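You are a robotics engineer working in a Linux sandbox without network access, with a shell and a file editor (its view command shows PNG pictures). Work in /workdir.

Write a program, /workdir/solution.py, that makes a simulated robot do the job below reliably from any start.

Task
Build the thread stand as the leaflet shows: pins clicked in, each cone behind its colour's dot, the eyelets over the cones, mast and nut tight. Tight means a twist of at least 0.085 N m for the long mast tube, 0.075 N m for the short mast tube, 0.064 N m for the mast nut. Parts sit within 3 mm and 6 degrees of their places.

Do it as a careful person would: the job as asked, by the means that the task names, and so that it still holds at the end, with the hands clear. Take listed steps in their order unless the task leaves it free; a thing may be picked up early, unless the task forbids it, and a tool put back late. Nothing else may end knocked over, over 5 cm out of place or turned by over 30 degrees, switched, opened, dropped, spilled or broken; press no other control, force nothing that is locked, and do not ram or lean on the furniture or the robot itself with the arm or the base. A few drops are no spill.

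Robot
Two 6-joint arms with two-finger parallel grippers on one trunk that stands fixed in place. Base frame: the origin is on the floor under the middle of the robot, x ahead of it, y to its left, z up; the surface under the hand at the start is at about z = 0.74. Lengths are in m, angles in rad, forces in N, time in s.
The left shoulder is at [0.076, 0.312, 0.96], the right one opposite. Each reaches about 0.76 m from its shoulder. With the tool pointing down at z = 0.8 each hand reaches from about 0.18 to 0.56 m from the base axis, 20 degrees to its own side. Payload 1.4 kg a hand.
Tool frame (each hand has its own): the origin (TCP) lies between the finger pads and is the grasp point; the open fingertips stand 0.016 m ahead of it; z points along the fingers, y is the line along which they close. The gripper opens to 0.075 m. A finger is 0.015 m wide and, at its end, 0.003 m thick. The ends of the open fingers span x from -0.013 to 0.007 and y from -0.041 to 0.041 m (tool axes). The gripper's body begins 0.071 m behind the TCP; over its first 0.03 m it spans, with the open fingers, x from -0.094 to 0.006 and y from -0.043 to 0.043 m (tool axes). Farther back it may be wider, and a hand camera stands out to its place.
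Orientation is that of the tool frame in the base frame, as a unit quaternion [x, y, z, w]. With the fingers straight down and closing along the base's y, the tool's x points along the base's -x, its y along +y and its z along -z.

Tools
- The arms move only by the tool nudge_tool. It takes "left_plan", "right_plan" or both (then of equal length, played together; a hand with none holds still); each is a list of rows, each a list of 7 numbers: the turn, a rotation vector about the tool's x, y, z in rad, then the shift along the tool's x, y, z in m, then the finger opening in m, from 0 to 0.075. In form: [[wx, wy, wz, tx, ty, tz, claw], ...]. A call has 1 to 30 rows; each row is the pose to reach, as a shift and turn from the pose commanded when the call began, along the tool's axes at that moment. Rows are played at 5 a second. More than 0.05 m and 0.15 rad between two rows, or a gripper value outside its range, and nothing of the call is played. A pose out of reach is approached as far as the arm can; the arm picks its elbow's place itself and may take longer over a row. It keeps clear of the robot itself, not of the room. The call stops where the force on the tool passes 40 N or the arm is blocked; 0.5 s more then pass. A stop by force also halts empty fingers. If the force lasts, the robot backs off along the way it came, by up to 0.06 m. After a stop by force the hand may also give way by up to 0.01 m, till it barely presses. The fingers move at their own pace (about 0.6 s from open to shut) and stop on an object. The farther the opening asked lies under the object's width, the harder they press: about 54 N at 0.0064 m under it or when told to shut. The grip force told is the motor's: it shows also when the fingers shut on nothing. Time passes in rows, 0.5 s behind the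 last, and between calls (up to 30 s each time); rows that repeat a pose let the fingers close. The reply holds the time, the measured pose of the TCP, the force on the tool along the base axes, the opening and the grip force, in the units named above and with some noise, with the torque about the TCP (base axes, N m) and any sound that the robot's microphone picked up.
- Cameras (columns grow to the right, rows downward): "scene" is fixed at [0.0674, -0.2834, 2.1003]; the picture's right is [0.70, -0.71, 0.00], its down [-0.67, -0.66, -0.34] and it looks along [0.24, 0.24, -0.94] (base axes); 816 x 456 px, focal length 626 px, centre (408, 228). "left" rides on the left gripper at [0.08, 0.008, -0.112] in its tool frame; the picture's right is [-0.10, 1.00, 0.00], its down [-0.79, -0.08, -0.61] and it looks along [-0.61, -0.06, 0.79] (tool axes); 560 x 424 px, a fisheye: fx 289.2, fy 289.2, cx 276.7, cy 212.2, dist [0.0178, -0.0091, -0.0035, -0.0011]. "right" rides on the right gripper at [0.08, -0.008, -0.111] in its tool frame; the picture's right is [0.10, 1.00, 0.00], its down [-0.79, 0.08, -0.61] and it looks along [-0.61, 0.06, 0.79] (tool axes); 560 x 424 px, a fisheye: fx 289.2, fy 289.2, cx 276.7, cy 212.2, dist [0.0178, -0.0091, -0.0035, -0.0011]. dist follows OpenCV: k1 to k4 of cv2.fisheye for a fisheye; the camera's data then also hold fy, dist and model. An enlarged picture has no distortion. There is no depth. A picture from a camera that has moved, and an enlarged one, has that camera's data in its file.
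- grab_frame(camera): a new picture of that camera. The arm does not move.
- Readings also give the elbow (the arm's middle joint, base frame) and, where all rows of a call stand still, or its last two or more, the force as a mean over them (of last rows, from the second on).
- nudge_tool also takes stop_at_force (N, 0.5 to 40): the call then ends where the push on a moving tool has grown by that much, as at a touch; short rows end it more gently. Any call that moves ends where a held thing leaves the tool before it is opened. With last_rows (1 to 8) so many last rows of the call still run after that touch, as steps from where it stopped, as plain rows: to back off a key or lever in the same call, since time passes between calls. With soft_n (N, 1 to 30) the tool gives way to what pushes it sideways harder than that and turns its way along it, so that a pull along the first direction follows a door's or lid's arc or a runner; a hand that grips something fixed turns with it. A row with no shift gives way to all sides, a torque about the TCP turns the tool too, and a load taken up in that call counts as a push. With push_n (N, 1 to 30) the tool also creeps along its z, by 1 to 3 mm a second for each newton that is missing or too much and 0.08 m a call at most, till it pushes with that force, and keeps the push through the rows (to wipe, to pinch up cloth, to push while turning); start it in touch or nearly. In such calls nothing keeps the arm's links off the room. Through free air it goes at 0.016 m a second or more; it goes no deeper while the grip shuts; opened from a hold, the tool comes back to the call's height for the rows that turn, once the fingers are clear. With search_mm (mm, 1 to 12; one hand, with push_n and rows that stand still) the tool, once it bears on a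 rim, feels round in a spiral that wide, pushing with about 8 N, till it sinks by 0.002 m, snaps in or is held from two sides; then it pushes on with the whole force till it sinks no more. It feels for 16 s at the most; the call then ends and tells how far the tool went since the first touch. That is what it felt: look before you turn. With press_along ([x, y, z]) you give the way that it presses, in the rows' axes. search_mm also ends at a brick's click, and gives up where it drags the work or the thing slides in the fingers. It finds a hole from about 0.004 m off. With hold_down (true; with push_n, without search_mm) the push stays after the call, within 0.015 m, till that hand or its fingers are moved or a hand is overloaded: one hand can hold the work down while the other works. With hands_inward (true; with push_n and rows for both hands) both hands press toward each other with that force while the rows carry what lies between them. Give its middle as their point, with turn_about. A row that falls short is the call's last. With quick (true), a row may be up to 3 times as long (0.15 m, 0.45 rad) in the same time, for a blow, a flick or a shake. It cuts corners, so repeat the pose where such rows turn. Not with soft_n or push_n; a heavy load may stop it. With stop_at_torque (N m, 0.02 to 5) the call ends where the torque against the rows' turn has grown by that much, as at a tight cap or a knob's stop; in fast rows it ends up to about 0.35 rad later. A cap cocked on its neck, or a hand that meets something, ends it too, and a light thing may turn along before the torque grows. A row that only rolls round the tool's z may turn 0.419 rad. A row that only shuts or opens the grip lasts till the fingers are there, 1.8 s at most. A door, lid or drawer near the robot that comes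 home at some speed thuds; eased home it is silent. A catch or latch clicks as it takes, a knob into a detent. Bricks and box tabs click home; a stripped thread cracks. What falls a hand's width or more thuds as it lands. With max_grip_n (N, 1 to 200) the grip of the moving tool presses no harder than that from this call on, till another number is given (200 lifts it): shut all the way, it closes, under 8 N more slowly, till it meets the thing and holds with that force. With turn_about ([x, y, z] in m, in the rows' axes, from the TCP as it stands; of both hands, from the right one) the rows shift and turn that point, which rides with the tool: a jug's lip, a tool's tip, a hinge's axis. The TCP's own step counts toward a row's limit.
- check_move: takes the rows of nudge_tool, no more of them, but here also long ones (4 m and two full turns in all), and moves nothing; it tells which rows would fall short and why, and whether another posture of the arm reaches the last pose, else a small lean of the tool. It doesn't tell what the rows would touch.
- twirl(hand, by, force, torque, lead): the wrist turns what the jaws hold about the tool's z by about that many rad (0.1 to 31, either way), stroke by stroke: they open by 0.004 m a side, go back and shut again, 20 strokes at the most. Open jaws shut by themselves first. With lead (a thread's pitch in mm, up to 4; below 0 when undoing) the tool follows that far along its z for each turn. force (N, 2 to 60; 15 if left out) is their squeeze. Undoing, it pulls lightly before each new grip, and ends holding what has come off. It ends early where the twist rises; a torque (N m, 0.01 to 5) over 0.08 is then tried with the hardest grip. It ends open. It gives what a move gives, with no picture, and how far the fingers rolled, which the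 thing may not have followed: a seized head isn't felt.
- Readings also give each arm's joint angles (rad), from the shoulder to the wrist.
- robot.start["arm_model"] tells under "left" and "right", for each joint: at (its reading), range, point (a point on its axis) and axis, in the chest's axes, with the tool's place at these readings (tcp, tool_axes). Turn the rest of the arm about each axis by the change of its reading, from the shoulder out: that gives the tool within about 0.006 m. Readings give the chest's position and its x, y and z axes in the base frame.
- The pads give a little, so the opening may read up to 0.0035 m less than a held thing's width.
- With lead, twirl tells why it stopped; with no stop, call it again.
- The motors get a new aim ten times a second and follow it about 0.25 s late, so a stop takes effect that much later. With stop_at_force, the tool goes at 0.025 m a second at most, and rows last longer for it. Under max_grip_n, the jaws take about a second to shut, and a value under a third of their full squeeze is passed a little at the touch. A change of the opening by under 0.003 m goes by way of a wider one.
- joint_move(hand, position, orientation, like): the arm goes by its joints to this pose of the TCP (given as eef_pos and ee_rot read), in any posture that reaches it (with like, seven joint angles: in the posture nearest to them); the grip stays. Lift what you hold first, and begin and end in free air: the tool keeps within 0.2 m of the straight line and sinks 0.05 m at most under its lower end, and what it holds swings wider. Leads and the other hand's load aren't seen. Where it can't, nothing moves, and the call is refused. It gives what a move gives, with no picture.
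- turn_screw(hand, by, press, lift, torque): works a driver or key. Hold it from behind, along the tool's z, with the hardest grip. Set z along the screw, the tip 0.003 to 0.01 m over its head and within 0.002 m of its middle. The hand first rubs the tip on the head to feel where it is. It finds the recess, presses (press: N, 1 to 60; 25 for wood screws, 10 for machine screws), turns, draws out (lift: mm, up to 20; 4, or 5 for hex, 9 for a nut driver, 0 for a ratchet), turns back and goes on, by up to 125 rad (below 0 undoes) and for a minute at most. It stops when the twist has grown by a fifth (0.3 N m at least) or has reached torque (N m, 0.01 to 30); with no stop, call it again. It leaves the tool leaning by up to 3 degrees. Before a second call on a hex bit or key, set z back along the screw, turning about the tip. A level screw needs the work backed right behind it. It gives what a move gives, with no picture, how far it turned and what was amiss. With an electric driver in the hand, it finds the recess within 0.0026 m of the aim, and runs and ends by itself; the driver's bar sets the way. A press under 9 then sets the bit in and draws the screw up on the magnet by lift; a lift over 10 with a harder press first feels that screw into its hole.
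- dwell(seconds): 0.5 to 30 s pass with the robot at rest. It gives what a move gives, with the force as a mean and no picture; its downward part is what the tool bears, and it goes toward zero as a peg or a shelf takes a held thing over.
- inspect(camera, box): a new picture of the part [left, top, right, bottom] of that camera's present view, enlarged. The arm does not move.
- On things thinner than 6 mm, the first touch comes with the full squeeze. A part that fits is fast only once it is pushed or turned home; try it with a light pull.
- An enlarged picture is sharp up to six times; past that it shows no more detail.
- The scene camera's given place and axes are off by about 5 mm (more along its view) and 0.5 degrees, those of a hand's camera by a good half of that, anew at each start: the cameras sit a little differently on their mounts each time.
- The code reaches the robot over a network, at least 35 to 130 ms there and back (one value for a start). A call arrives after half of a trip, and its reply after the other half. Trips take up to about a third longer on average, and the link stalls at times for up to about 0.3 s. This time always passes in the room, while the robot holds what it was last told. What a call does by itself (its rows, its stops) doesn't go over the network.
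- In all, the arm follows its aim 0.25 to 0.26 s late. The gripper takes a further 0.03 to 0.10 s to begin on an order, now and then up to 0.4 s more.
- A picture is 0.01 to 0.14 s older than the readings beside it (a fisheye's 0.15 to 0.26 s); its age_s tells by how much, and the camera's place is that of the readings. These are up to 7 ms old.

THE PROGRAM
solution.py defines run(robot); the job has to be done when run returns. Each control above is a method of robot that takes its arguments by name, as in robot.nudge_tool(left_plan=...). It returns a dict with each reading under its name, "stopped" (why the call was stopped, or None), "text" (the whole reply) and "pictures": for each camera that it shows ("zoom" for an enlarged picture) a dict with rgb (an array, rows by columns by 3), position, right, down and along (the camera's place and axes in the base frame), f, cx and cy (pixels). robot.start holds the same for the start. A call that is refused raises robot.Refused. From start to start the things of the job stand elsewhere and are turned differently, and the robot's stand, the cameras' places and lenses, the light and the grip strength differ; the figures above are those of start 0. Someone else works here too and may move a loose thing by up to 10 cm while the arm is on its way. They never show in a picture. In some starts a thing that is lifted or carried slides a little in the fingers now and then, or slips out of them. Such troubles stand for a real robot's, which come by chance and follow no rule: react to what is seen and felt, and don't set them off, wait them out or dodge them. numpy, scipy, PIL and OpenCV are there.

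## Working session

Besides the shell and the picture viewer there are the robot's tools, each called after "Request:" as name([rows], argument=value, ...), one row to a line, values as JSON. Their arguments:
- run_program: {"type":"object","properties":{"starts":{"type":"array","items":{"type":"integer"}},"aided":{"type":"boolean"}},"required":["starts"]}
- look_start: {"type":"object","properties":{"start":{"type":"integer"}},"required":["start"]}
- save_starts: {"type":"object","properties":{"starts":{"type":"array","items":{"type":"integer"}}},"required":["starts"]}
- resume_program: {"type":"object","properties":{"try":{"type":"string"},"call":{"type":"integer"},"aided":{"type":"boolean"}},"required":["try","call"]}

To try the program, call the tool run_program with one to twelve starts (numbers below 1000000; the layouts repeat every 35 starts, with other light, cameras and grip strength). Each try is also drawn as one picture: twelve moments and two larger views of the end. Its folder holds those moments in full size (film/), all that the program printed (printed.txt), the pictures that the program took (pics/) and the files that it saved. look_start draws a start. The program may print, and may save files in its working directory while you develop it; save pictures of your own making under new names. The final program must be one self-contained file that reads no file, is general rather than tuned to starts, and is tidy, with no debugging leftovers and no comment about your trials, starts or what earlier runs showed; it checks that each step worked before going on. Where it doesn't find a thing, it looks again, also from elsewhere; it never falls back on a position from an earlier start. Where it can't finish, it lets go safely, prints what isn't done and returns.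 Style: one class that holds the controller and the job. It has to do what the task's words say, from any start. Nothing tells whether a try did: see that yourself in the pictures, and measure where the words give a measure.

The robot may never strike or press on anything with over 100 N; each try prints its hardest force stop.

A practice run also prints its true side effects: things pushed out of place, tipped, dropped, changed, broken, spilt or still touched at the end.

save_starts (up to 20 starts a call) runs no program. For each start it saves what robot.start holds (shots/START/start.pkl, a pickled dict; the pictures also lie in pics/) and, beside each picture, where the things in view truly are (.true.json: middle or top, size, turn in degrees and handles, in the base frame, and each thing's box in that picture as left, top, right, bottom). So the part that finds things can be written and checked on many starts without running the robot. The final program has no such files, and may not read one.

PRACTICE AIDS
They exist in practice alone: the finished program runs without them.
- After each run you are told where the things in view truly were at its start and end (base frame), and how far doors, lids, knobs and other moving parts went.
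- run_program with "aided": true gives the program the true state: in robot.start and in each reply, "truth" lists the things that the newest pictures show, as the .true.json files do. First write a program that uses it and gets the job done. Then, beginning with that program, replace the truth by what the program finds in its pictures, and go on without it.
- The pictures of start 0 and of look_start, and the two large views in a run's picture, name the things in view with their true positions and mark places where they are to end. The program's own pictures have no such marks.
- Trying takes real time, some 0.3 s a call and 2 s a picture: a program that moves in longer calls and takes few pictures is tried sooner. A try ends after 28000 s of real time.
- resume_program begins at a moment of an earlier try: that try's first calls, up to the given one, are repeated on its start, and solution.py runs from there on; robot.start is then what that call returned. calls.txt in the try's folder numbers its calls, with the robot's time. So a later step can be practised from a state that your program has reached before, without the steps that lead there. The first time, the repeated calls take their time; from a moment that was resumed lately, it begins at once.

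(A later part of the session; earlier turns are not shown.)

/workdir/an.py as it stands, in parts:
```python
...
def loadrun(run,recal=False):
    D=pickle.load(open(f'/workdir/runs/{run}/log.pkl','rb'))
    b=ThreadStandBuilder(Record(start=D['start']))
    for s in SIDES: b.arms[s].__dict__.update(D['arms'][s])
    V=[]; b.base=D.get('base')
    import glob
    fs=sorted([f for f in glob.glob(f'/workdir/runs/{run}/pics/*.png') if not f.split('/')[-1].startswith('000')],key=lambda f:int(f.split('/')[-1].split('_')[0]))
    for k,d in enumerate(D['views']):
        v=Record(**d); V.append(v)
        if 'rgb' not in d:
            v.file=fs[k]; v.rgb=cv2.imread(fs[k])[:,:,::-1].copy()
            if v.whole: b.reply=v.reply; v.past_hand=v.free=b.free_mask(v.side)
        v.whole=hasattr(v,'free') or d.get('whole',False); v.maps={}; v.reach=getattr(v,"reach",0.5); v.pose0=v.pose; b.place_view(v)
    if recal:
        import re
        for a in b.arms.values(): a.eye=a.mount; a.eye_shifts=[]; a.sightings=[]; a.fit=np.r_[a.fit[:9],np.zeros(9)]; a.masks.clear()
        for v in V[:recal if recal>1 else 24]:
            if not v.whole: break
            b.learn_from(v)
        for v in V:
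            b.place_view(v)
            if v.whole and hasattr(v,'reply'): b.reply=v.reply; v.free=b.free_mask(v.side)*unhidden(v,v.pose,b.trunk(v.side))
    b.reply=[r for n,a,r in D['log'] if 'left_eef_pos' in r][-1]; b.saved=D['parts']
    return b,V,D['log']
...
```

```bash
cd /workdir; sed -n 1,260p src/m_class.py
```

```text
# ---------------------------------------------------------------- the arm's errors and bulk

FIT_SPREAD = np.r_[np.array([8, 1, 1, 3, 2, 2]) * DEG, [0.06] * 3, [0.0015] * 3, [0.35 * DEG] * 3, [0.012] * 3]
STIFFNESS = np.array([200, 200, 200, 12, 12, 12])
LINK_RADIUS, FAR, TOUCH = 0.045, 0.03, 6
TABLE_HEIGHT = 0.74


def true_frames(arm, q, fit):
    """Where the tool and the camera truly are at these read joint angles, by a fit of the arm's errors."""
    tool = shifted(arm.root, fit[6:9]) @ forward(arm.links, q + joint_errors(arm, q, fit)) @ pose(fit[9:12])
    return tool, tool @ pose(turn=spin(fit[12:15])) @ arm.eye


def joint_errors(arm, q, fit):
    """Fixed offsets, and sag that grows with each pitch joint's lever to the hand's weight."""
    tool, chain = forward(arm.links, q, joints=True)
    lever = (chain[..., 3:4, :] + 0.06 * tool[..., None, :3, 2] - chain[..., :3, :])[..., :2]
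    errors = np.zeros(np.shape(q)) + fit[:6]
    errors[..., 1:4] += (0.015 + fit[15:18]) * (lever[..., 0] * np.cos(q[..., :1]) + lever[..., 1] * np.sin(q[..., :1]))
    return errors


def fit_errors(arm):
    """The arm's errors that best explain all its sightings of the plate's marks.
    The pattern within a picture counts for more than its place, which the joints' play blurs."""
    q = np.array([s.q for s in arm.sightings])
    owner = np.concatenate([[k] * len(s.points) for k, s in enumerate(arm.sightings)])
    points, seen = (np.vstack([getattr(s, name) for s in arm.sightings]) for name in ('points', 'rays'))
    weights = (np.eye(len(owner)) - 0.82 * (owner[:, None] == owner) / np.bincount(owner)[owner]) / 0.001

    def misses(scaled):
        cameras = true_frames(arm, q, scaled * FIT_SPREAD)[1][owner]
        due = unit(np.einsum('nij,ni->nj', cameras[:, :3, :3], points - cameras[:, :3, 3]))
        return np.r_[(weights @ (due - seen)).ravel(), scaled]

    return least_squares(misses, arm.fit / FIT_SPREAD, loss='soft_l1', f_scale=3, max_nfev=25).x * FIT_SPREAD


def information(arm, q):
    """What a sighting of the plate's marks from each of some postures tells about the arm's errors."""
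    seen = np.array([unit(carry(inverse(true_frames(arm, q, arm.fit + step * FIT_SPREAD)[1]), MARKS)) for step in 1e-3 * np.eye(19, 18)])
    slopes = (seen[:18] - seen[18]).reshape(18, len(q), 3 * len(MARKS)) / (1e-3 * 0.004)
    return np.einsum('anm,bnm->nab', slopes, slopes)


def pushing(arm, q, point, force):
    """The angles that the soft joints have to aim at, for a point on the tool to push straight down with a force."""
    heights = carry(forward(arm.links, q + 1e-4 * np.eye(7, 6)), point)[:, 2]
    return q - force * (heights[:6] - heights[6]) / 1e-4 / STIFFNESS


def base_of(arm):
    """The robot's base frame, by where an arm's shoulder turns out to be."""
    return swung(shifted(arm.root, arm.fit[6:9]), carry(arm.root, arm.links.foot) + arm.fit[6:9], arm.fit[0])


def link_balls(arm, q):
    """Points along the arm from the elbow to the wrist."""
    chain = carry(arm.root, forward(arm.links, q, joints=True)[1]) + arm.fit[6:9]
    return np.clip(1 - np.abs(np.subtract.outer([0.5, 1, 1.25, 1.5, 1.75, 2, 3, 4], range(5))), 0, 1) @ chain


# ---------------------------------------------------------------- the controller and the job

class ThreadStandBuilder:

    def __init__(self, robot):
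        self.robot = robot
        self.reply = start = robot.start
        chest = pose(start['chest position'], np.array(start['chest axes']).T)
        self.arms = {}
        for side in SIDES:
            model, lens = start['arm_model'][side], view_of(start['pictures'][side])
            tool = chest @ pose(model['tcp'], Rotation.from_matrix(np.array(model['tool_axes']).T).as_matrix())
            mount = inverse(tool) @ lens.told
            self.arms[side] = Record(links=links_of(start, side), root=pose([-0.4, 0, TABLE - TABLE_HEIGHT]), fit=np.zeros(18),
                                     sightings=[], lens=lens, mount=mount, eye=mount, eye_shifts=[], masks={},
                                     aim=tool, trim=np.zeros(3), opening=OPEN, held=None, barred=[])
        self.plate, self.base = np.eye(4), None
        self.stud = Record(kind='stud', colour=None, frame=pose(STUD), seat=pose(STUD))
        self.parts = [self.stud] + [Record(kind=kind, colour=colour, frame=None, seat=None, home=None, doubted=None, lost_at=None)
                                    for kind, colour in KIT]
        self.fixtures = [BENCH.cloud]
        self.leaflet = ANY_LEAFLET / 1000
        self.first_views = []
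        self.searching = True
        self.clicks = 0
        self.slipped = False

    # ------------------------------------------------------------ readings

    def call(self, name, **arguments):
        reply = getattr(self.robot, name)(**arguments)
        if 'left_eef_pos' in reply:
            self.reply = reply
        self.clicks += any(sound in str(reply.get('heard')) for sound in ('snap', 'click'))
        self.slipped |= 'left the tool' in str(reply.get('stopped'))
        return reply

    def read(self, side):
        return pose(self.reply[side + '_eef_pos'], Rotation.from_quat(self.reply[side + '_ee_rot']).as_matrix())

    def gap(self, side):
        return self.reply[side + '_finger_gap']

    def to_true(self, side, read):
        arm = self.arms[side]
        return true_frames(arm, backward(arm.links, read)[0], arm.fit)[0]

    def joints_for(self, side, tool):
        """The joint angles to be read where the tool truly has these poses, and the room to their limits."""
        arm = self.arms[side]
        q, room = backward(arm.links, inverse(shifted(arm.root, arm.fit[6:9])) @ tool @ pose(-arm.fit[9:12]))
        q = q - joint_errors(arm, q, arm.fit)
        return q, np.minimum(room, np.minimum(q - arm.links.limits[:, 0], arm.links.limits[:, 1] - q).min(axis=-1))

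    def tool(self, side):
        return self.to_true(side, self.read(side))

    def aim(self, side):
        """Where a hand's present command is meant to bring it."""
        return shifted(self.to_true(side, self.arms[side].aim), -self.arms[side].trim)

    def frame_of(self, part):
        for side, arm in self.arms.items():
            if arm.held is part:
                return self.tool(side) @ part.grip
        return part.frame if part.seat is None else self.plate @ part.seat

    def known(self, skip=()):
        """The shape and pose of each part whose place is known."""
        return [(SHAPES[part.kind], self.frame_of(part)) for part in self.parts
                if part.frame is not None and not any(part is one for one in skip)]

    # ------------------------------------------------------------ moving

    def commands(self, side, poses):
        """The poses to ask for, so that the tool comes to these true ones."""
        arm = self.arms[side]
        return forward(arm.links, self.joints_for(side, shifted(np.reshape(poses, (-1, 4, 4)), arm.trim))[0])

    def rows(self, side, commands, opening):
        steps = inverse(self.arms[side].aim) @ np.array(commands)
        return np.c_[spin_of(steps[:, :3, :3]), steps[:, :3, 3], np.full(len(steps), opening)]

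    def play(self, side, poses, opening=None, pace=0.2, **options):
        """Takes the tool through true poses with the fingers at one opening. True if nothing stopped it.
        pace is the most that one of the big joints may turn in a row."""
        arm = self.arms[side]
        arm.opening = arm.opening if opening is None else opening
        rows = []
        for ends in itertools.pairwise([arm.aim, *self.commands(side, poses)]):
            (distance, angle), swing = apart(*ends), np.ptp(backward(arm.links, np.array(ends))[0][:, :4], axis=0).max()
            count = max(1, int(np.ceil(max(distance / 0.049, angle / 0.147, min(swing, 1) / pace))))
            rows.extend(between(*ends, np.arange(1, count + 1) / count))
        while rows:
            plan = self.rows(side, rows[:30], arm.opening)
            count = int(np.argmax(np.r_[np.linalg.norm(plan[:, :3], axis=1), 9] > 2.8))
            reply = self.call('nudge_tool', **{side + '_plan': plan[:count].tolist()}, **options)
            arm.aim, rows = rows[count - 1], rows[count:]
            distance, angle = apart(arm.aim, self.read(side))
            if reply['stopped'] or ('out of reach' in reply['text'] and (distance > 0.005 or angle > 2 * DEG)):
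                arm.aim = self.read(side)
                return False
        return True

    def make_up(self, side, tool, gains):
        """Trims the coming commands by a share of what the soft joints have left over, at the fingers or at the foot of what they hold."""
        arm = self.arms[side]
        point = arm.held.grip[:3, 3] if arm.held else np.zeros(3)
        miss = carry(tool, point) - carry(self.tool(side), point)
        arm.trim = np.clip(arm.trim + gains * miss.clip(-0.008, 0.008), -0.015, 0.015)
        return np.linalg.norm(miss)

    def steer(self, side, tool, gains=0.7):
        """Goes to a pose near by and comes to rest there. Gives how far off it is."""
        return self.make_up(side, tool, gains) if self.play(side, [tool] * 2) else np.inf

    def close_in(self, side, tool, stand_off):
        """Brings the open fingers along their length to a pose; where they touch the ground just short of it, they ease off.
        True if nothing else was in their way."""
        arm, trims, forces = self.arms[side], [], []
        for step, back in enumerate((*np.arange(stand_off - 0.008, 0.002, -0.009), 0, 0, 0)):
            trims.append(arm.trim)
            miss = self.steer(side, tool @ pose(-back * UP))
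            forces.append(self.reply[side + '_force'][2])
            if miss > (0.007 if step > 1 else 0.02):
                arm.trim = trims[0]
                return False
            if back < 0.007 and forces[-1] > np.median(forces[:3]) + TOUCH and (self.tool(side) - tool)[2, 3] > 0.001:
                print('   TOUCH', forces, mm(self.tool(side)[:3, 3] - tool[:3, 3]))  #DBG
                arm.trim = trims[3]
                return self.play(side, [shifted(self.tool(side), 0.001 * UP)] * 2)
            if back == 0 and miss < 0.001:
                break
        return True

    # ------------------------------------------------------------ keeping clear

    def surroundings(self, side, skip=(), alone=False, berth=0.025):
        """What a hand has to keep clear of, as balls and big solids. The other arm is given a berth; alone leaves it out."""
        arm, other = self.arms[side], self.arms[OTHER[side]]
        clouds = self.fixtures + [carry(frame, shape.cloud) for shape, frame in self.known([arm.held, *skip])]
        balls = [np.pad(np.vstack(clouds), ((0, 0), (0, 1)))]
        if not alone:
            links = link_balls(other, backward(other.links, other.aim)[0])
            balls += [np.c_[carry(self.aim(OTHER[side]), HAND_BALLS[:, :3]), HAND_BALLS[:, 3] + berth],
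                      np.c_[links, np.full(len(links), LINK_RADIUS + berth)]]
        solids = [*GROUND, WALL, faces_of(1000 * self.leaflet), *self.trunk(side)]
        solids += [UNSEEN] * self.searching
        return Record(centres=np.vstack(balls)[:, :3].T.copy(), radii=np.vstack(balls)[:, 3], few=np.vstack([balls[0][::19], *balls[1:]]),
                      solids=np.array(solids))

    def trunk(self, side):
        return solids_at(TRUNK.solids, base_of(self.arms[side]) if self.base is None else self.base)

    def clearance(self, side, tools, gap, around, load=None):
        """How near the arm comes to anything at each of these poses, up to FAR; load is a held part."""
        solids, corners = gripper(gap).solids, gripper(gap).corners
        if load:
            solids = np.vstack([solids, solids_at(SHAPES[load.kind].solids, load.grip)])
            corners = np.vstack([corners, carry(load.grip, SHAPES[load.kind].cloud[::3])])
        low, high = corners.min(axis=0)[:, None] - FAR, corners.max(axis=0)[:, None] + FAR
        links = link_balls(self.arms[side], self.joints_for(side, tools)[0])
        rooms = np.minimum(outside(around.solids, carry(tools, corners)).min(axis=1) + 0.003,
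                           (cdist(links.reshape(-1, 3), around.few[:, :3]) - around.few[:, 3]).reshape(len(tools), -1).min(axis=1) - LINK_RADIUS)
        for k in np.flatnonzero(rooms > -0.002):
            local = tools[k, :3, :3].T @ (around.centres - tools[k, :3, 3:])
            near = np.maximum(low - local, local - high).max(axis=0) < around.radii
            rooms[k] = min(rooms[k], (outside(solids, local[:, near].T) - around.radii[near]).min(initial=FAR))
        return np.minimum(rooms, FAR)

    def way_to(self, side, goal, gap):
        """Poses that lead through free air to a goal, round whatever is in the way; None if there are none."""
        arm = self.arms[side]
        ends, load = np.array([self.aim(side), goal]), arm.held
        first, last = self.joints_for(side, ends)[0]
        crowded, tight = (self.clearance(side, ends, gap, self.surroundings(side, alone=alone), load) - 0.002 for alone in (False, True))
        around = self.surroundings(side, berth=0.025 + min(0, (crowded - tight.clip(max=0.012)).min()))

        def poses(q):
            return true_frames(arm, q, arm.fit)[0]

        def leg(a, b, step):
            distance, angle = apart(*poses(np.array([a, b])))
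            count = int(max(distance / 0.045, angle / 0.135, np.abs(b - a).max() / 0.16) / step) + 1
            return poses(np.linspace(a, b, count + 1)[1:])

        def free(a, b):
            tools = leg(a, b, 0.35)
            away = np.linalg.norm(tools[:, None, :3, 3] - ends[:, :3, 3], axis=2)
            needed = np.minimum(tight + 0.6 * away, tight.clip(0, 0.012) + 0.15 * away).min(axis=1).clip(max=0.022)
            return all((self.clearance(side, tools[k::5], gap, around, load) >= needed[k::5]).all() for k in range(min(5, len(tools))))

        def vias(end, count):
            shifts = [up * UP - back * end[:3, 2] for up in (0, 0.03, 0.06, 0.1, 0.15, 0.22) for back in (0, 0.05, 0.1)]
            tools = [shifted(end, np.array(shifts[1:]))]
```

```bash
cd /workdir; sed -n 260,500p src/m_class.py; sed -n 1,126p src/n_plan.py
```

```text
            tools = [shifted(end, np.array(shifts[1:]))]
            if count:
                random = np.random.default_rng(1)
                places = end[:3, 3] + random.normal([-0.05, 0, 0.1], [0.07, 0.1, 0.06], (count, 3))
                tools.append(pose(places, spin(random.normal(0, 0.4, (count, 3))) @ end[:3, :3]))
            q, room = self.joints_for(side, np.vstack(tools))
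            return list(q[room > 0.02])

        for count in (0, 30, 150):
            outs, ins, known = [first] + vias(ends[0], count), [last] + vias(ends[1], count), {}
            ways = sorted(itertools.product(range(len(outs)), range(len(ins))), key=lambda way: sum(
                np.abs(b - a).max() + 0.1 * np.any(a != b) for a, b in itertools.pairwise([first, outs[way[0]], ins[way[1]], last])))
            for i, j in ways:
                legs = ((('out', i), first, outs[i]), ((i, j), outs[i], ins[j]), (('in', j), ins[j], last))
                legs = [(key, a, b) for key, a, b in legs if np.any(a != b)]
                if all(known[key] if key in known else known.setdefault(key, free(a, b)) for key, a, b in legs[::2] + legs[1:2]):
                    return [tool for _, a, b in legs for tool in (*leg(a, b, 1), poses(b))] or [goal]
                if len(known) > 400:
                    break
        return None

    def travel(self, side, goal, opening=None):
        """Takes the hand through free air to a pose. True if it got there."""
        way = self.way_to(side, goal, max(self.gap(side), opening or 0))
        arrived = way is not None and self.play(side, way, opening)
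        if arrived:
            self.make_up(side, goal, 0.4)
        return arrived

    def park(self, side, opening=None):
        """Takes a hand out of the way, high up on its own side."""
        rest = self.to_true(side, pose([0.27, 0.37 * SIGN[side], 1.04], leaning(0.2 * SIGN[side], 0.2)))
        for _ in range(4):
            if apart(self.aim(side), rest)[0] < 0.02 or self.travel(side, rest, opening):
                return
            self.play(side, shifted(self.tool(side), 0.025 * UP))
        raise RuntimeError('the %s hand could not get out of the way' % side)

    # ------------------------------------------------------------ looking

    def place_view(self, view):
        arm = self.arms[view.side]
        view.tool, view.pose = true_frames(arm, view.q, arm.fit)
        if view.bend is not None:
            view.free = view.past_hand * unhidden(view, view.pose, self.trunk(view.side))
        return view

    def take(self, side, box=None):
        """A picture from a hand's camera, whole or enlarged, with the pose that it was truly taken from."""
        arm = self.arms[side]
        if box is None:
            view = view_of(self.call('grab_frame', camera=side)['pictures'][side])
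        else:
            view = view_of(self.call('inspect', camera=side, box=[int(round(v)) for v in box])['pictures']['zoom'])
        view.side, view.past_hand = side, self.free_mask(side)
        view.q = backward(arm.links, view.told @ inverse(arm.mount))[0]
        return self.place_view(view)

    def zoom(self, side, points, margin=20):
        """An enlarged picture that shows these points."""
        arm = self.arms[side]
        pixels = to_pixels(arm.lens, carry(inverse(self.tool(side) @ arm.eye), np.reshape(points, (-1, 3))))
        size = np.array(arm.lens.rgb.shape[1::-1])
        low = np.clip(pixels.min(axis=0) - margin, 0, size - 30)
        return self.take(side, [*low, *np.clip(pixels.max(axis=0) + margin, low + 30, size)])

    def free_mask(self, side):
        """Which pixels of a hand's camera see past its own gripper."""
        arm, gap = self.arms[side], round(self.gap(side) / 0.003) * 0.003
        if gap not in arm.masks:
            arm.masks[gap] = unhidden(arm.lens, arm.eye, gripper(gap).solids[:8])
        return arm.masks[gap]

    def screens(self, side, skip=(), own=True):
        """The solids that may hide something from a hand's camera."""
        other = OTHER[side]
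        return np.vstack([solids_at(gripper(self.gap(side)).solids[:7 * own], self.tool(side)), self.trunk(side),
                          solids_at(gripper(self.gap(other)).solids, self.tool(other))]
                         + [solids_at(shape.solids, frame) for shape, frame in self.known(skip)])

    def outlooks(self, side, middles, dips, reaches, step=15):
        """Reachable tool poses from which the camera has a point in the clear part of its picture."""
        heading, dip, reach = (grid.ravel() for grid in np.meshgrid(np.arange(-150, 151, step) * DEG, np.array(dips) * DEG, reaches))
        eyes = np.reshape(middles, (-1, 1, 3)) - reach[:, None] * leaning(heading, np.pi / 2 - dip)[:, :, 2]
        turns = leaning(heading, np.pi / 2 - dip - 18 * DEG)
        tools = pose(eyes - turns @ self.arms[side].eye[:3, 3], turns).reshape(-1, 4, 4)
        return tools[self.joints_for(side, tools)[1] > 0.08]

    def in_sight(self, side, tools, points):
        """For each tool pose and each point, whether the camera would show it past the gripper."""
        arm = self.arms[side]
        local = carry(inverse(tools @ arm.eye), points)
        shown = (sample(self.free_mask(side), to_pixels(arm.lens, local)) > 0.99) & (local[..., 2] > 0.05)
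        for row, eye in zip(shown, (tools @ arm.eye)[:, :3, 3]):
            row[row] = ~blocked(self.trunk(side), eye, points[row], 0.005)[:, 0]
        return shown

    def go_to_best(self, side, tools, costs, suits=lambda tool: True):
        """Takes a hand to the cheapest of some poses that is clear and suits. Gives that pose's number, or None."""
        around, failures = self.surroundings(side), 0
        for k in np.argsort(costs):
            if costs[k] == np.inf or failures == 3:
                break
            if self.clearance(side, tools[k:k + 1], self.gap(side), around)[0] > 0.02 and suits(tools[k]):
                if self.travel(side, tools[k]):
                    return k
                failures += 1
        return None

    def journey(self, side, tools):
        """How far the joints have to turn for each of these poses."""
        arm = self.arms[side]
        return np.abs(self.joints_for(side, tools)[0] - backward(arm.links, arm.aim)[0]).max(axis=-1)

    def look_at(self, sides, points, skip=(), eyes=(), dips=(35, 50, 65, 80, 100)):
        """Takes one of some hands to where its camera shows all of some points, and from another direction than
        from the given eyes. Gives that hand, or None."""
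        middle, options = np.mean(points, axis=0), []
        for side in sides:
            tools = self.outlooks(side, middle, dips, np.array([0.19, 0.23, 0.28, 0.34]) + 0.7 * np.ptp(points, axis=0).max() ** 1.5)
            sights = middle - (tools @ self.arms[side].eye)[:, :3, 3]
            alike = np.max((unit(sights) @ unit(middle - np.reshape(eyes, (-1, 3))).T) ** 2, axis=1, initial=0)
            costs = 2 * alike + 3 * np.linalg.norm(sights, axis=1) + 0.1 * self.journey(side, tools)
            options.append((side, tools, np.where(self.in_sight(side, tools, points).all(axis=1), costs, np.inf)))
        for side, tools, costs in sorted(options, key=lambda option: option[2].min(initial=np.inf)):
            if len(sides) > 1:
                self.park(OTHER[side])
            screens, eye = self.screens(side, skip, own=False), self.arms[side].eye[:3, 3]
            if self.go_to_best(side, tools, costs, lambda tool: not blocked(screens, carry(tool, eye), points, 0.004).any()) is not None:
                return side
        return None

    # ------------------------------------------------------------ getting to know the arms and the table

    def find_fingertips(self, view):
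        """Learns from a picture of the open fingers how the camera really sits on the hand."""
        arm = self.arms[view.side]
        on_hand = Record(rgb=view.rgb, f=view.f, bend=view.bend, centre=view.centre, pose=arm.mount)
        fit = fit_shape(FINGERTIPS, np.eye(4), [(on_hand, [])], slides(0.003, 0.003, 0.003))
        if fit.share > 0.7:
            arm.eye_shifts.append(fit.frame[:3, 3])
            arm.eye = shifted(arm.mount, -np.median(arm.eye_shifts, axis=0))

    def learn_from(self, view):
        """Fits the arm's errors anew if the view shows the plate's marks."""
        arm = self.arms[view.side]
        if len(arm.eye_shifts) < 3:
            self.find_fingertips(view)
        marks, pixels = match_marks(self.place_view(view))
        if len(marks) >= 5:
            arm.sightings.append(Record(q=view.q, points=MARKS[marks], rays=local_rays(view, pixels)))
            arm.fit = fit_errors(arm)
        return view

    def find_plate(self, side):
        """Looks about until the plate shows, and makes its frame the one that this arm works in."""
        arm = self.arms[side]
        for middle in ((0.03, 0), (0.03, 0.15), (0.03, -0.15), (-0.1, 0), (0.15, 0), (0.03, 0.3), (0.03, -0.3)):
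            tools = self.outlooks(side, [*middle, 0], (55, 65), (0.33, 0.38))
            if self.go_to_best(side, tools, np.abs(tools[:, 0, 1]) + 3 * tools[:, 0, 3]) is not None:
                view = self.take(side)
                plate = plate_in(view, 0.0)
                if plate is not None:
                    for one in (arm, self.arms[OTHER[side]]):
                        one.root = one.root if one.sightings else inverse(plate) @ one.root
                    return self.learn_from(view)
        raise RuntimeError('the base plate is not to be seen')

    def calibrate(self, side):
        """Looks at the plate's marks in postures as unlike as can be, to learn where the hand truly is."""
        arm = self.arms[side]
        views = [self.find_plate(side)]
        for _ in range(12):
            if len(arm.sightings) >= 8:
                break
            middles = list(itertools.product([-0.018], (-0.15, -0.06, 0, 0.06, 0.15), (0, 0.06)))
            tools = self.outlooks(side, middles, (22, 33, 45, 60, 75), (0.21, 0.27, 0.33))
            tools = tools[self.in_sight(side, tools, MARKS).all(axis=1)]
            so_far = np.eye(18) + information(arm, np.array([view.q for view in views])).sum(axis=0)
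            gains = np.linalg.slogdet(so_far + information(arm, self.joints_for(side, tools)[0]))[1]
            if self.go_to_best(side, tools, 0.1 * self.journey(side, tools) - gains) is not None:
                views.append(self.learn_from(self.take(side)))
        if len(arm.sightings) < 4:
            raise RuntimeError("the %s camera does not make out the plate's marks" % side)
        return views

    def survey(self, cells, views=(), times=3, most=16, learn=False):
        """Takes pictures until each of some places has been seen from several directions."""
        views, middles = list(views), cells[np.unique(np.rint(cells[:, :2] / 0.11), axis=0, return_index=True)[1]]

        def sights(eyes, shown):
            ways = cells - eyes[:, None]
            return unit(ways) * (shown & (np.linalg.norm(ways, axis=2) < 0.45) & (unit(ways)[..., 2] < -0.55))[..., None]

        def worth(ways, earlier):
            return np.linalg.norm(ways, axis=-1) * np.clip((1 - np.einsum('...nd,vnd->...nv', ways, earlier).max(axis=-1)) / 0.08, 0, 1)

        options = {}
        for side in SIDES:
            tools = self.outlooks(side, middles, (50, 62, 75), (0.28, 0.34), 30)
            tools = tools[tools[:, 2, 3] > 0.16]
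            options[side] = tools, sights((tools @ self.arms[side].eye)[:, :3, 3], self.in_sight(side, tools, cells))
        for _ in range(most):
            earlier, need = np.zeros((1, len(cells), 3)), np.full(len(cells), float(times))
            for view in views:
                ways = sights(view.pose[None, :3, 3], sample(view.free, project(view, cells)[None]) > 0.99)
                earlier, need = np.vstack([earlier, ways]), np.maximum(need - worth(ways[0], earlier), 0)
            gains = {side: worth(ways, earlier) @ need / (1 + 0.1 * self.journey(side, tools)) for side, (tools, ways) in options.items()}
            side = max(SIDES, key=lambda side: gains[side].max(initial=0) * (1.3 if views and views[-1].side == side else 1))
            tools, ways = options[side]
            if gains[side].max(initial=0) < 0.04 * len(cells):
                break
            self.park(OTHER[side])
            k = self.go_to_best(side, tools, np.where(gains[side] > 0.02 * len(cells), -gains[side], np.inf))
            if k is None:
                options[side] = tools[:0], ways[:0]
            else:
                views.append(self.learn_from(self.take(side)) if learn else self.take(side))
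        return [self.place_view(view) for view in views]

    def find_trunk(self):
        """Settles where the robot's trunk is, by looking over its front edge with both cameras."""
        base, sights = np.mean([base_of(arm) for arm in self.arms.values()], axis=0), []
        base[2, 3] = TABLE - TABLE_HEIGHT
        for side in SIDES[::-1]:
            self.park(OTHER[side])
            if self.travel(side, base @ pose([0.21, 0.12 * SIGN[side], 1.0], leaning(0, 0))):
                self.play(side, [self.aim(side)] * 2)
                view = self.take(side)
                view.free = view.past_hand
                sights.append((view, []))
        fit = fit_shape(TRUNK, base, sights, slides(0.008))
        print('trunk', len(sights), mm(base[:3, 3]), mm(fit.frame[:3, 3]), round(fit.share, 2), round(fit.seen))  #DBG
        self.base = fit.frame if fit.share > 0.3 else base

    def take_stock(self):
        """Gets to know both arms, looks over the table and finds every part."""
        views = []
        for side in SIDES:
            self.park(OTHER[side])
            views += self.calibrate(side)

    # ------------------------------------------------------------ choosing grips

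    def efforts(self, side, part, tools, gap, rise, twist=None):
        """How tight it gets, at the joints' limits, near other things and for the camera's view past the trunk, to come to
        tool poses along the fingers or from above, and to twist there about a point. Over CRAMPED where the fingers may brush
        something; infinite where it cannot be done, or where the same row holds a better pose."""
        paths = [tools, tools @ pose(-STAND_OFF * UP), shifted(tools, rise * UP), tools @ pose(-STAND_OFF / 2 * UP), shifted(tools, rise / 2 * UP)]
        paths = np.stack(paths + [swung(tools, twist, -angle) for angle in (0.4, 0.8) if twist is not None], axis=-3)
        room, askew = self.joints_for(side, paths)[1].min(axis=-1), np.abs(tools[..., 2, 1])
        across = np.logaddexp(0, 10 * (0.05 - SIGN[side] * carry(tools, -0.2 * UP)[..., 1]))
        sight = np.outer(np.linspace(0.2, 0.8, 9), self.arms[side].eye[:3, 3] - STAND_OFF * UP)
        hidden = 0.02 / outside(self.trunk(side)[:1], carry(tools, sight)).min(axis=-1).clip(0.004, 0.02) - 1
        least = np.where((room > 0.03) & (askew < 0.35), 0.05 / np.clip(room, 0.03, 0.5) + askew + 0.3 * across + hidden, np.inf)
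        for barred in self.arms[side].barred:
            least[np.abs((tools - barred) * [1, 1, 1, 12]).max(axis=(-2, -1)) < 0.2] = np.inf
        around, efforts = self.surroundings(side, [part], alone=True), np.full(room.shape, np.inf)
        rows = np.arange(len(least))
        for best in np.argsort(least, axis=1).T:
            worth = least[rows, best] + 0.6 < (np.inf if part.kind == 'arm' else efforts.min(axis=1))
            row, column, clear = rows[worth], best[worth], np.full(worth.sum(), 0.02)
            for step in range(paths.shape[2]):
                if (clear > 0).any():
                    live = clear > 0
                    clear[live] = np.minimum(clear[live], self.clearance(side, paths[row[live], column[live], step], gap, around))
            crowding = np.select([clear > 0.003, clear > 0], [0.008 / clear.clip(0.003), CRAMPED + 12 - 3000 * clear], np.inf)
            efforts[row, column] = least[row, column] + crowding
        return efforts

    def seat_efforts(self, side, part, errand, grasps):
        """The efforts of bringing a part to its seat with each of some grasps, and how far above the seat to let go."""
        handling, seat = HANDLING[part.kind], self.plate @ errand.seat
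        twist, rise = seat[:3, 3] if handling.thread else None, errand.depth + HOVER
        efforts = np.array([40 * early + self.efforts(side, part, shifted(seat, early * UP) @ grasps, handling.opening, rise - early, twist)
                            for early in handling.early])
        return np.where(efforts < CRAMPED, efforts, np.inf).min(axis=0), handling.early[efforts.argmin(axis=0)]

    def picks(self, part, frame, grips):
        """For each hand and each of some grips: the tool's pose and the effort of taking a part up from a pose, or of putting it there."""
        tools = (frame if part.kind == 'arm' else levelled(frame)) @ grips.grasps
        return Record(part=part, grips=grips, tools=tools, efforts=np.array([self.efforts(side, part, tools, grips.opening, LIFT) for side in SIDES]))

    def best_pick(self, picks, then):
        """The hand and the grasp that best serve both to take a part up and for what follows."""
        total = picks.efforts + (then if picks.part.kind == 'arm' else then.min(axis=-1, keepdims=True)) + picks.grips.costs
        hand, row, column = np.unravel_index(total.argmin(), total.shape)
        return Record(part=picks.part, side=SIDES[hand], tool=picks.tools[row, column], grasp=picks.grips.grasps[row, column],
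                      opening=picks.grips.opening, effort=total.min(), stages=[], rough=False)

    def resting_places(self, part, axes=None):
        """Poses in which a part can be put down: in its own rest, or on free, level ground (there with given axes, if any)."""
        shape, cells = SHAPES[part.kind], table_cells(0.015)
        if part.home is not None:
            yield part.home
        things = np.vstack([carry(frame, other.cloud) for other, frame in self.known([part])] + self.fixtures)
        room = np.minimum(cdist(cells[:, :2], things[:, :2]).min(axis=1), np.minimum(cells[:, 0] + 0.19, 0.1 - cells[:, 0]))
        room = np.minimum(room, outside(self.trunk('left'), cells + 0.05 * UP) - 0.06)
        votes = (np.minimum(room, 0.07) - 0.08 * np.abs(cells[:, 1])) * (room > 0.025)
        lying = list(circle(8, np.cos(shape.taper)) - np.sin(shape.taper) * UP) if part.kind != 'arm' else []
        for axis, k in itertools.product(axes or [UP] * HANDLING[part.kind].stands + lying, peaks(cells, votes, 0.07, 0, 7)):
            frame = resting(shape, cells[k], axis)
            if cdist(carry(frame, shape.cloud)[:, :2], things[:, :2]).min() > 0.012:
                yield frame

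    def plan_regrip(self, picks, seating):
        """How to take a part up and where to put it down, so that it can then be gripped for its seat."""
        best = Record(effort=np.inf)
        for count, stage in enumerate(self.resting_places(picks.part) if picks.efforts.min() < np.inf else ()):
            staging = self.picks(picks.part, stage, picks.grips)
            plan = self.best_pick(picks, staging.efforts)
            plan.effort += self.best_pick(staging, seating).effort
            if plan.effort < best.effort:
                best, plan.stages = plan, [stage]
            if best.effort < picks.efforts.min() + 3.5 + 0.3 * count:
                break
        return best

    def plan_fetch(self, picks, seating):
        """How to pinch a stubby part just to get it out into the open: round its middle, or where it lies, squarely by its foot."""
        part, frame, middle = picks.part, picks.part.frame, SHAPES[picks.part.kind].middle
        tools = (levelled(frame) @ pose(middle / 2) if lies(frame) else pose(carry(frame, middle))) @ PINCHES
        opening = HANDLING[part.kind].opening
        efforts = np.array([self.efforts(side, part, tools, opening, LIFT) for side in SIDES]) + 0.5 * (1 + tools[..., 2, 2]) * lies(frame)
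        hand, row, column = np.unravel_index(efforts.argmin(), efforts.shape)
        stages = [stage for stage in self.resting_places(part, None if lies(frame) else [frame[:3, 2]]) if lies(stage) == lies(frame)]
        stages.sort(key=lambda stage: self.best_pick(self.picks(part, stage, picks.grips), seating).effort)
        return Record(part=part, side=SIDES[hand], tool=tools[row, column], grasp=inverse(frame) @ tools[row, column],
                      opening=opening, effort=efforts.min(), stages=stages, rough=True)

    def plans_to_make_room(self, part):
        """Ways to put aside the loose cones and holders that stand close round a part, the nearest first."""
        def distance(frame):
            return np.linalg.norm(frame[:2, 3] - carry(part.frame, SHAPES[part.kind].middle)[:2])

        for other in sorted(self.loose(), key=lambda other: distance(other.frame)):
            if other is not part and distance(other.frame) < 0.12:
                picks = self.picks(other, other.frame, HANDLING[other.kind].grips[0])
                for stage in (stage for stage in self.resting_places(other, [UP]) if distance(stage) > 0.15):
                    plan = self.best_pick(picks, self.picks(other, stage, picks.grips).efforts)
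                    plan.stages = [stage]
                    yield plan

    def plans(self, parts, errand):
        """Ways to get one of some like parts to its seat, the simplest first: straight there, by way of another grip,
        fetched out into the open first, or after making room."""
        for grips in HANDLING[errand.kind].grips:
            seating = np.array([self.seat_efforts(side, parts[0], errand, grips.grasps)[0] for side in SIDES])
            options = [self.picks(part, part.frame, grips) for part in parts]
            yield min((self.best_pick(picks, seating) for picks in options), key=lambda plan: plan.effort)
            yield from (self.plan_regrip(picks, seating) for picks in options)
        yield from (self.plan_fetch(picks, seating) for picks in options if errand.kind in ('holder', 'nut'))
        yield from self.plans_to_make_room(parts[0])

    def plan(self, errand):
        """Which part to take for a step of the leaflet, and how. One that has fallen onto the plate goes first."""
        parts = self.at_hand(errand)
        in_the_way = [part for part in parts if ground_at(carry(part.frame, SHAPES[part.kind].cloud)).max() == 0]
        best = Record(effort=np.inf)
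        for plan in itertools.chain(self.plans(in_the_way, errand) if in_the_way else (), self.plans(parts, errand)):
            best = plan if plan.effort < best.effort else best
            if best.effort < CRAMPED:
                break
        if best.effort == np.inf:
            raise RuntimeError('no grip reaches the %s and its seat' % errand.name)
        return best
```

```bash
cd /workdir; cat > /tmp/n.py <<'E'
import glob,os,cv2,numpy as np,json
tiles=[]
for d in sorted(glob.glob('runs/03[25]_start*')):
    calls=[l.split() for l in open(d+'/calls.txt') if l[0].isdigit()]
    fs=sorted(glob.glob(d+'/pics/*.png'),key=lambda f:int(os.path.basename(f).split('_')[0]))
    n=[int(os.path.basename(f).split('_')[0]) for f in fs]
    k=max(i for i in range(len(n)-1) if n[i+1]-n[i]>60)
    for f in fs[k-1:k+1]:
        im=cv2.imread(f); s=300/max(im.shape[:2]); im=cv2.resize(im,None,fx=s,fy=s,interpolation=cv2.INTER_AREA)
        h,w=im.shape[:2]; cv2.drawMarker(im,(w//2,h//2),(0,255,0),cv2.MARKER_CROSS,20,1)
        t=np.zeros((300,300,3),np.uint8); t[:h,:w]=im[:300,:300]; cv2.putText(t,d[-3:],(3,14),0,0.5,(0,0,255),1); tiles.append(t)
while len(tiles)%4: tiles.append(0*tiles[0])
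cv2.imwrite('/tmp/v.png',cv2.resize(np.vstack([np.hstack(tiles[i:i+4]) for i in range(0,len(tiles),4)]),None,fx=.8,fy=.8,interpolation=cv2.INTER_AREA))
E
python /tmp/n.py; grep -n "def fit_shape" -A62 src/c_shapes.py
```

```text
266:def fit_shape(shape, frame, sights, moves):
267-    """Fits a shape's pose to views. sights holds (view, solids that may hide it); moves holds the ways
268-    the pose may be off, each a shift and a turn about the shape's middle of a likely size.
269-    Gives the pose, the share of the outline that lies on edges, and how much outline was seen."""
270-    if not hasattr(shape, 'finned'):
271-        return fit_outline(shape, frame, sights, moves)
272-    fit = max((fit_outline(shape, frame @ pose(turn=about(2, angle)), sights, [*moves, [0, 0, 0, *0.06 * frame[:3, 2]]])
273-               for angle in np.arange(5) * 9 * DEG), key=lambda one: one.score)
274-    fit.frame = pointed(frame, fit.frame[:3, 3], fit.frame[:3, 2])
275-    return fit
276-
277-
278-def fit_either(shape, frame, sights, usual, wide):
279-    """Fits a shape's pose within the usual moves, unless it fits clearly better within wider ones."""
280-    fits = [fit_shape(shape, frame, sights, moves) for moves in (usual, wide)]
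281-    return fits[int(fits[1].share > fits[0].share + 0.1)]
282-
283-
284-def fit_lengthwise(shape, fit, sights, moves):
285-    """A rod's fit, or a clearly better one farther along its axis, where only its ends tell the difference."""
286-    best = max((fit_shape(shape, fit.frame @ pose(step * UP), sights, moves) for step in (-0.014, -0.007, 0.007)), key=lambda one: one.share)
287-    return best if best.share > fit.share + 0.06 and best.seen > 60 else fit
288-
289-
290-def redirected(view, seen, due):
291-    """A view turned a little, so that what it shows at one point comes to lie at another."""
292-    eye = view.pose[:3, 3]
293-    return Record(**{**vars(view), 'pose': pose(eye, spin(np.cross(unit(seen - eye), unit(due - eye))) @ view.pose[:3, :3])})
294-
295-
296-def fit_views(shape, frame, sights, moves):
297-    """Fits a shape's pose to views that need not quite agree: they are first turned to meet at its middle."""
298-    fits, middle = [fit_shape(shape, frame, [sight], moves) for sight in sights], carry(frame, shape.middle)
299-    if len(fits) < 2:
300-        return fits[0] if fits else Record(frame=frame, share=0.0, seen=0.0)
301-    seen = np.array([carry(fit.frame, shape.middle) for fit in fits])
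302-    ways = unit(seen - [view.pose[:3, 3] for view, _ in sights])
303-    grips = np.array([(np.eye(3) - np.outer(way, way)) * fit.share ** 3 for way, fit in zip(ways, fits)])
304-    step = np.linalg.solve(grips.sum(axis=0) + 0.005 * np.eye(3), np.einsum('nij,nj->i', grips, seen - middle))
305-    sights = [(redirected(view, point, middle + step), screens) for (view, screens), point in zip(sights, seen)]
306-    return fit_shape(shape, shifted(frame, step), sights, np.array(moves) * [0.3, 0.3, 0.3, 1, 1, 1])
307-
308-
309-def slides(*sizes):
310-    return [[*np.eye(3)[k] * size, 0, 0, 0] for k, size in enumerate(sizes) if size]
311-
312-
313-def tilts(*sizes):
314-    return [[0, 0, 0, *np.eye(3)[k] * size] for k, size in enumerate(sizes) if size]
```

View /tmp/v.png

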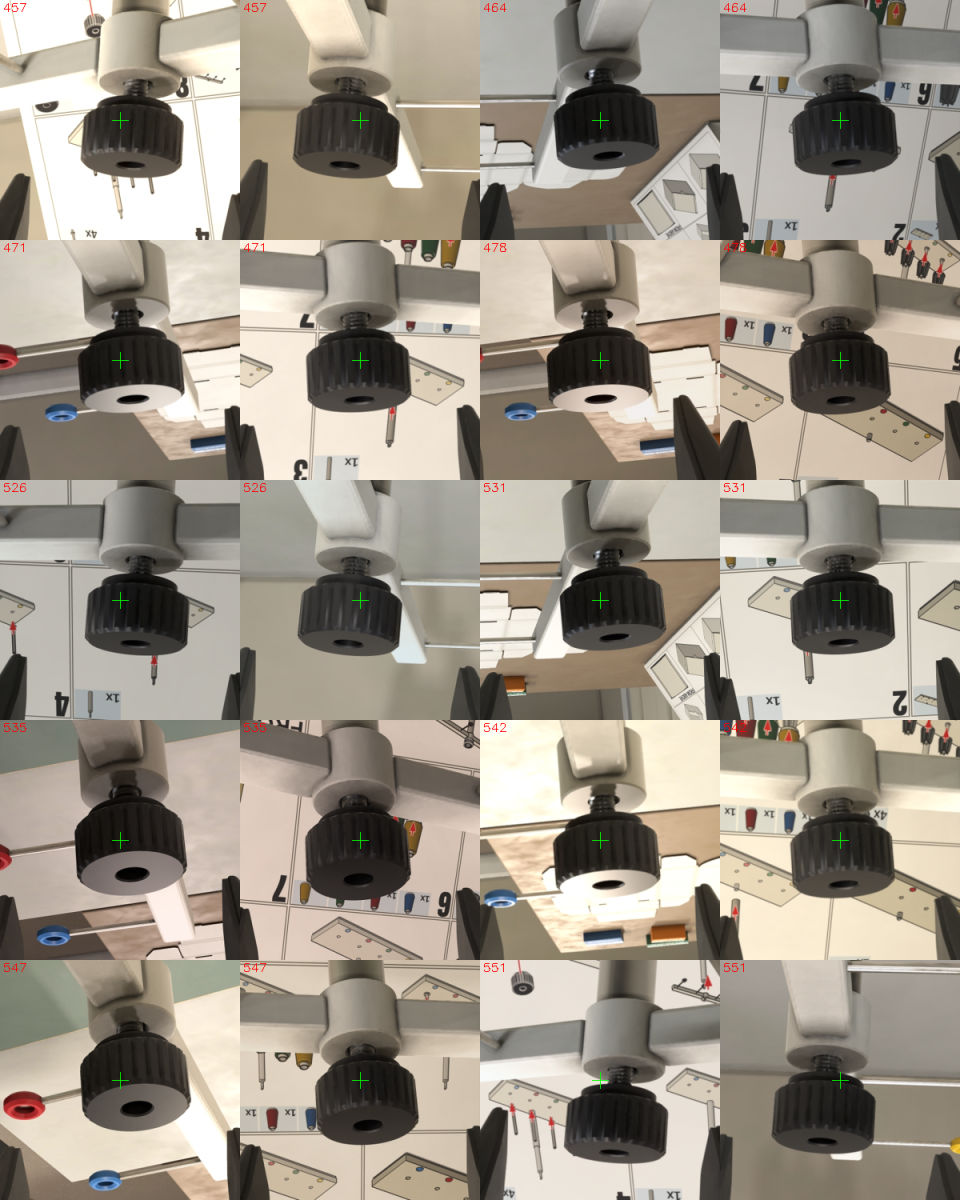

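Request:
save_starts(starts=[551,526,531,535,542,547,457,464,471,478])

```text
shots/551: start.pkl, pics/000_scene.true.json, pics/000_right.true.json, pics/000_left.true.json
shots/526: start.pkl, pics/000_scene.true.json, pics/000_right.true.json, pics/000_left.true.json
shots/531: start.pkl, pics/000_scene.true.json, pics/000_right.true.json, pics/000_left.true.json
shots/535: start.pkl, pics/000_scene.true.json, pics/000_right.true.json, pics/000_left.true.json
shots/542: start.pkl, pics/000_scene.true.json, pics/000_right.true.json, pics/000_left.true.json
shots/547: start.pkl, pics/000_scene.true.json, pics/000_right.true.json, pics/000_left.true.json
shots/457: start.pkl, pics/000_scene.true.json, pics/000_right.true.json, pics/000_left.true.json
shots/464: start.pkl, pics/000_scene.true.json, pics/000_right.true.json, pics/000_left.true.json
shots/471: start.pkl, pics/000_scene.true.json, pics/000_right.true.json, pics/000_left.true.json
shots/478: start.pkl, pics/000_scene.true.json, pics/000_right.true.json, pics/000_left.true.json
```

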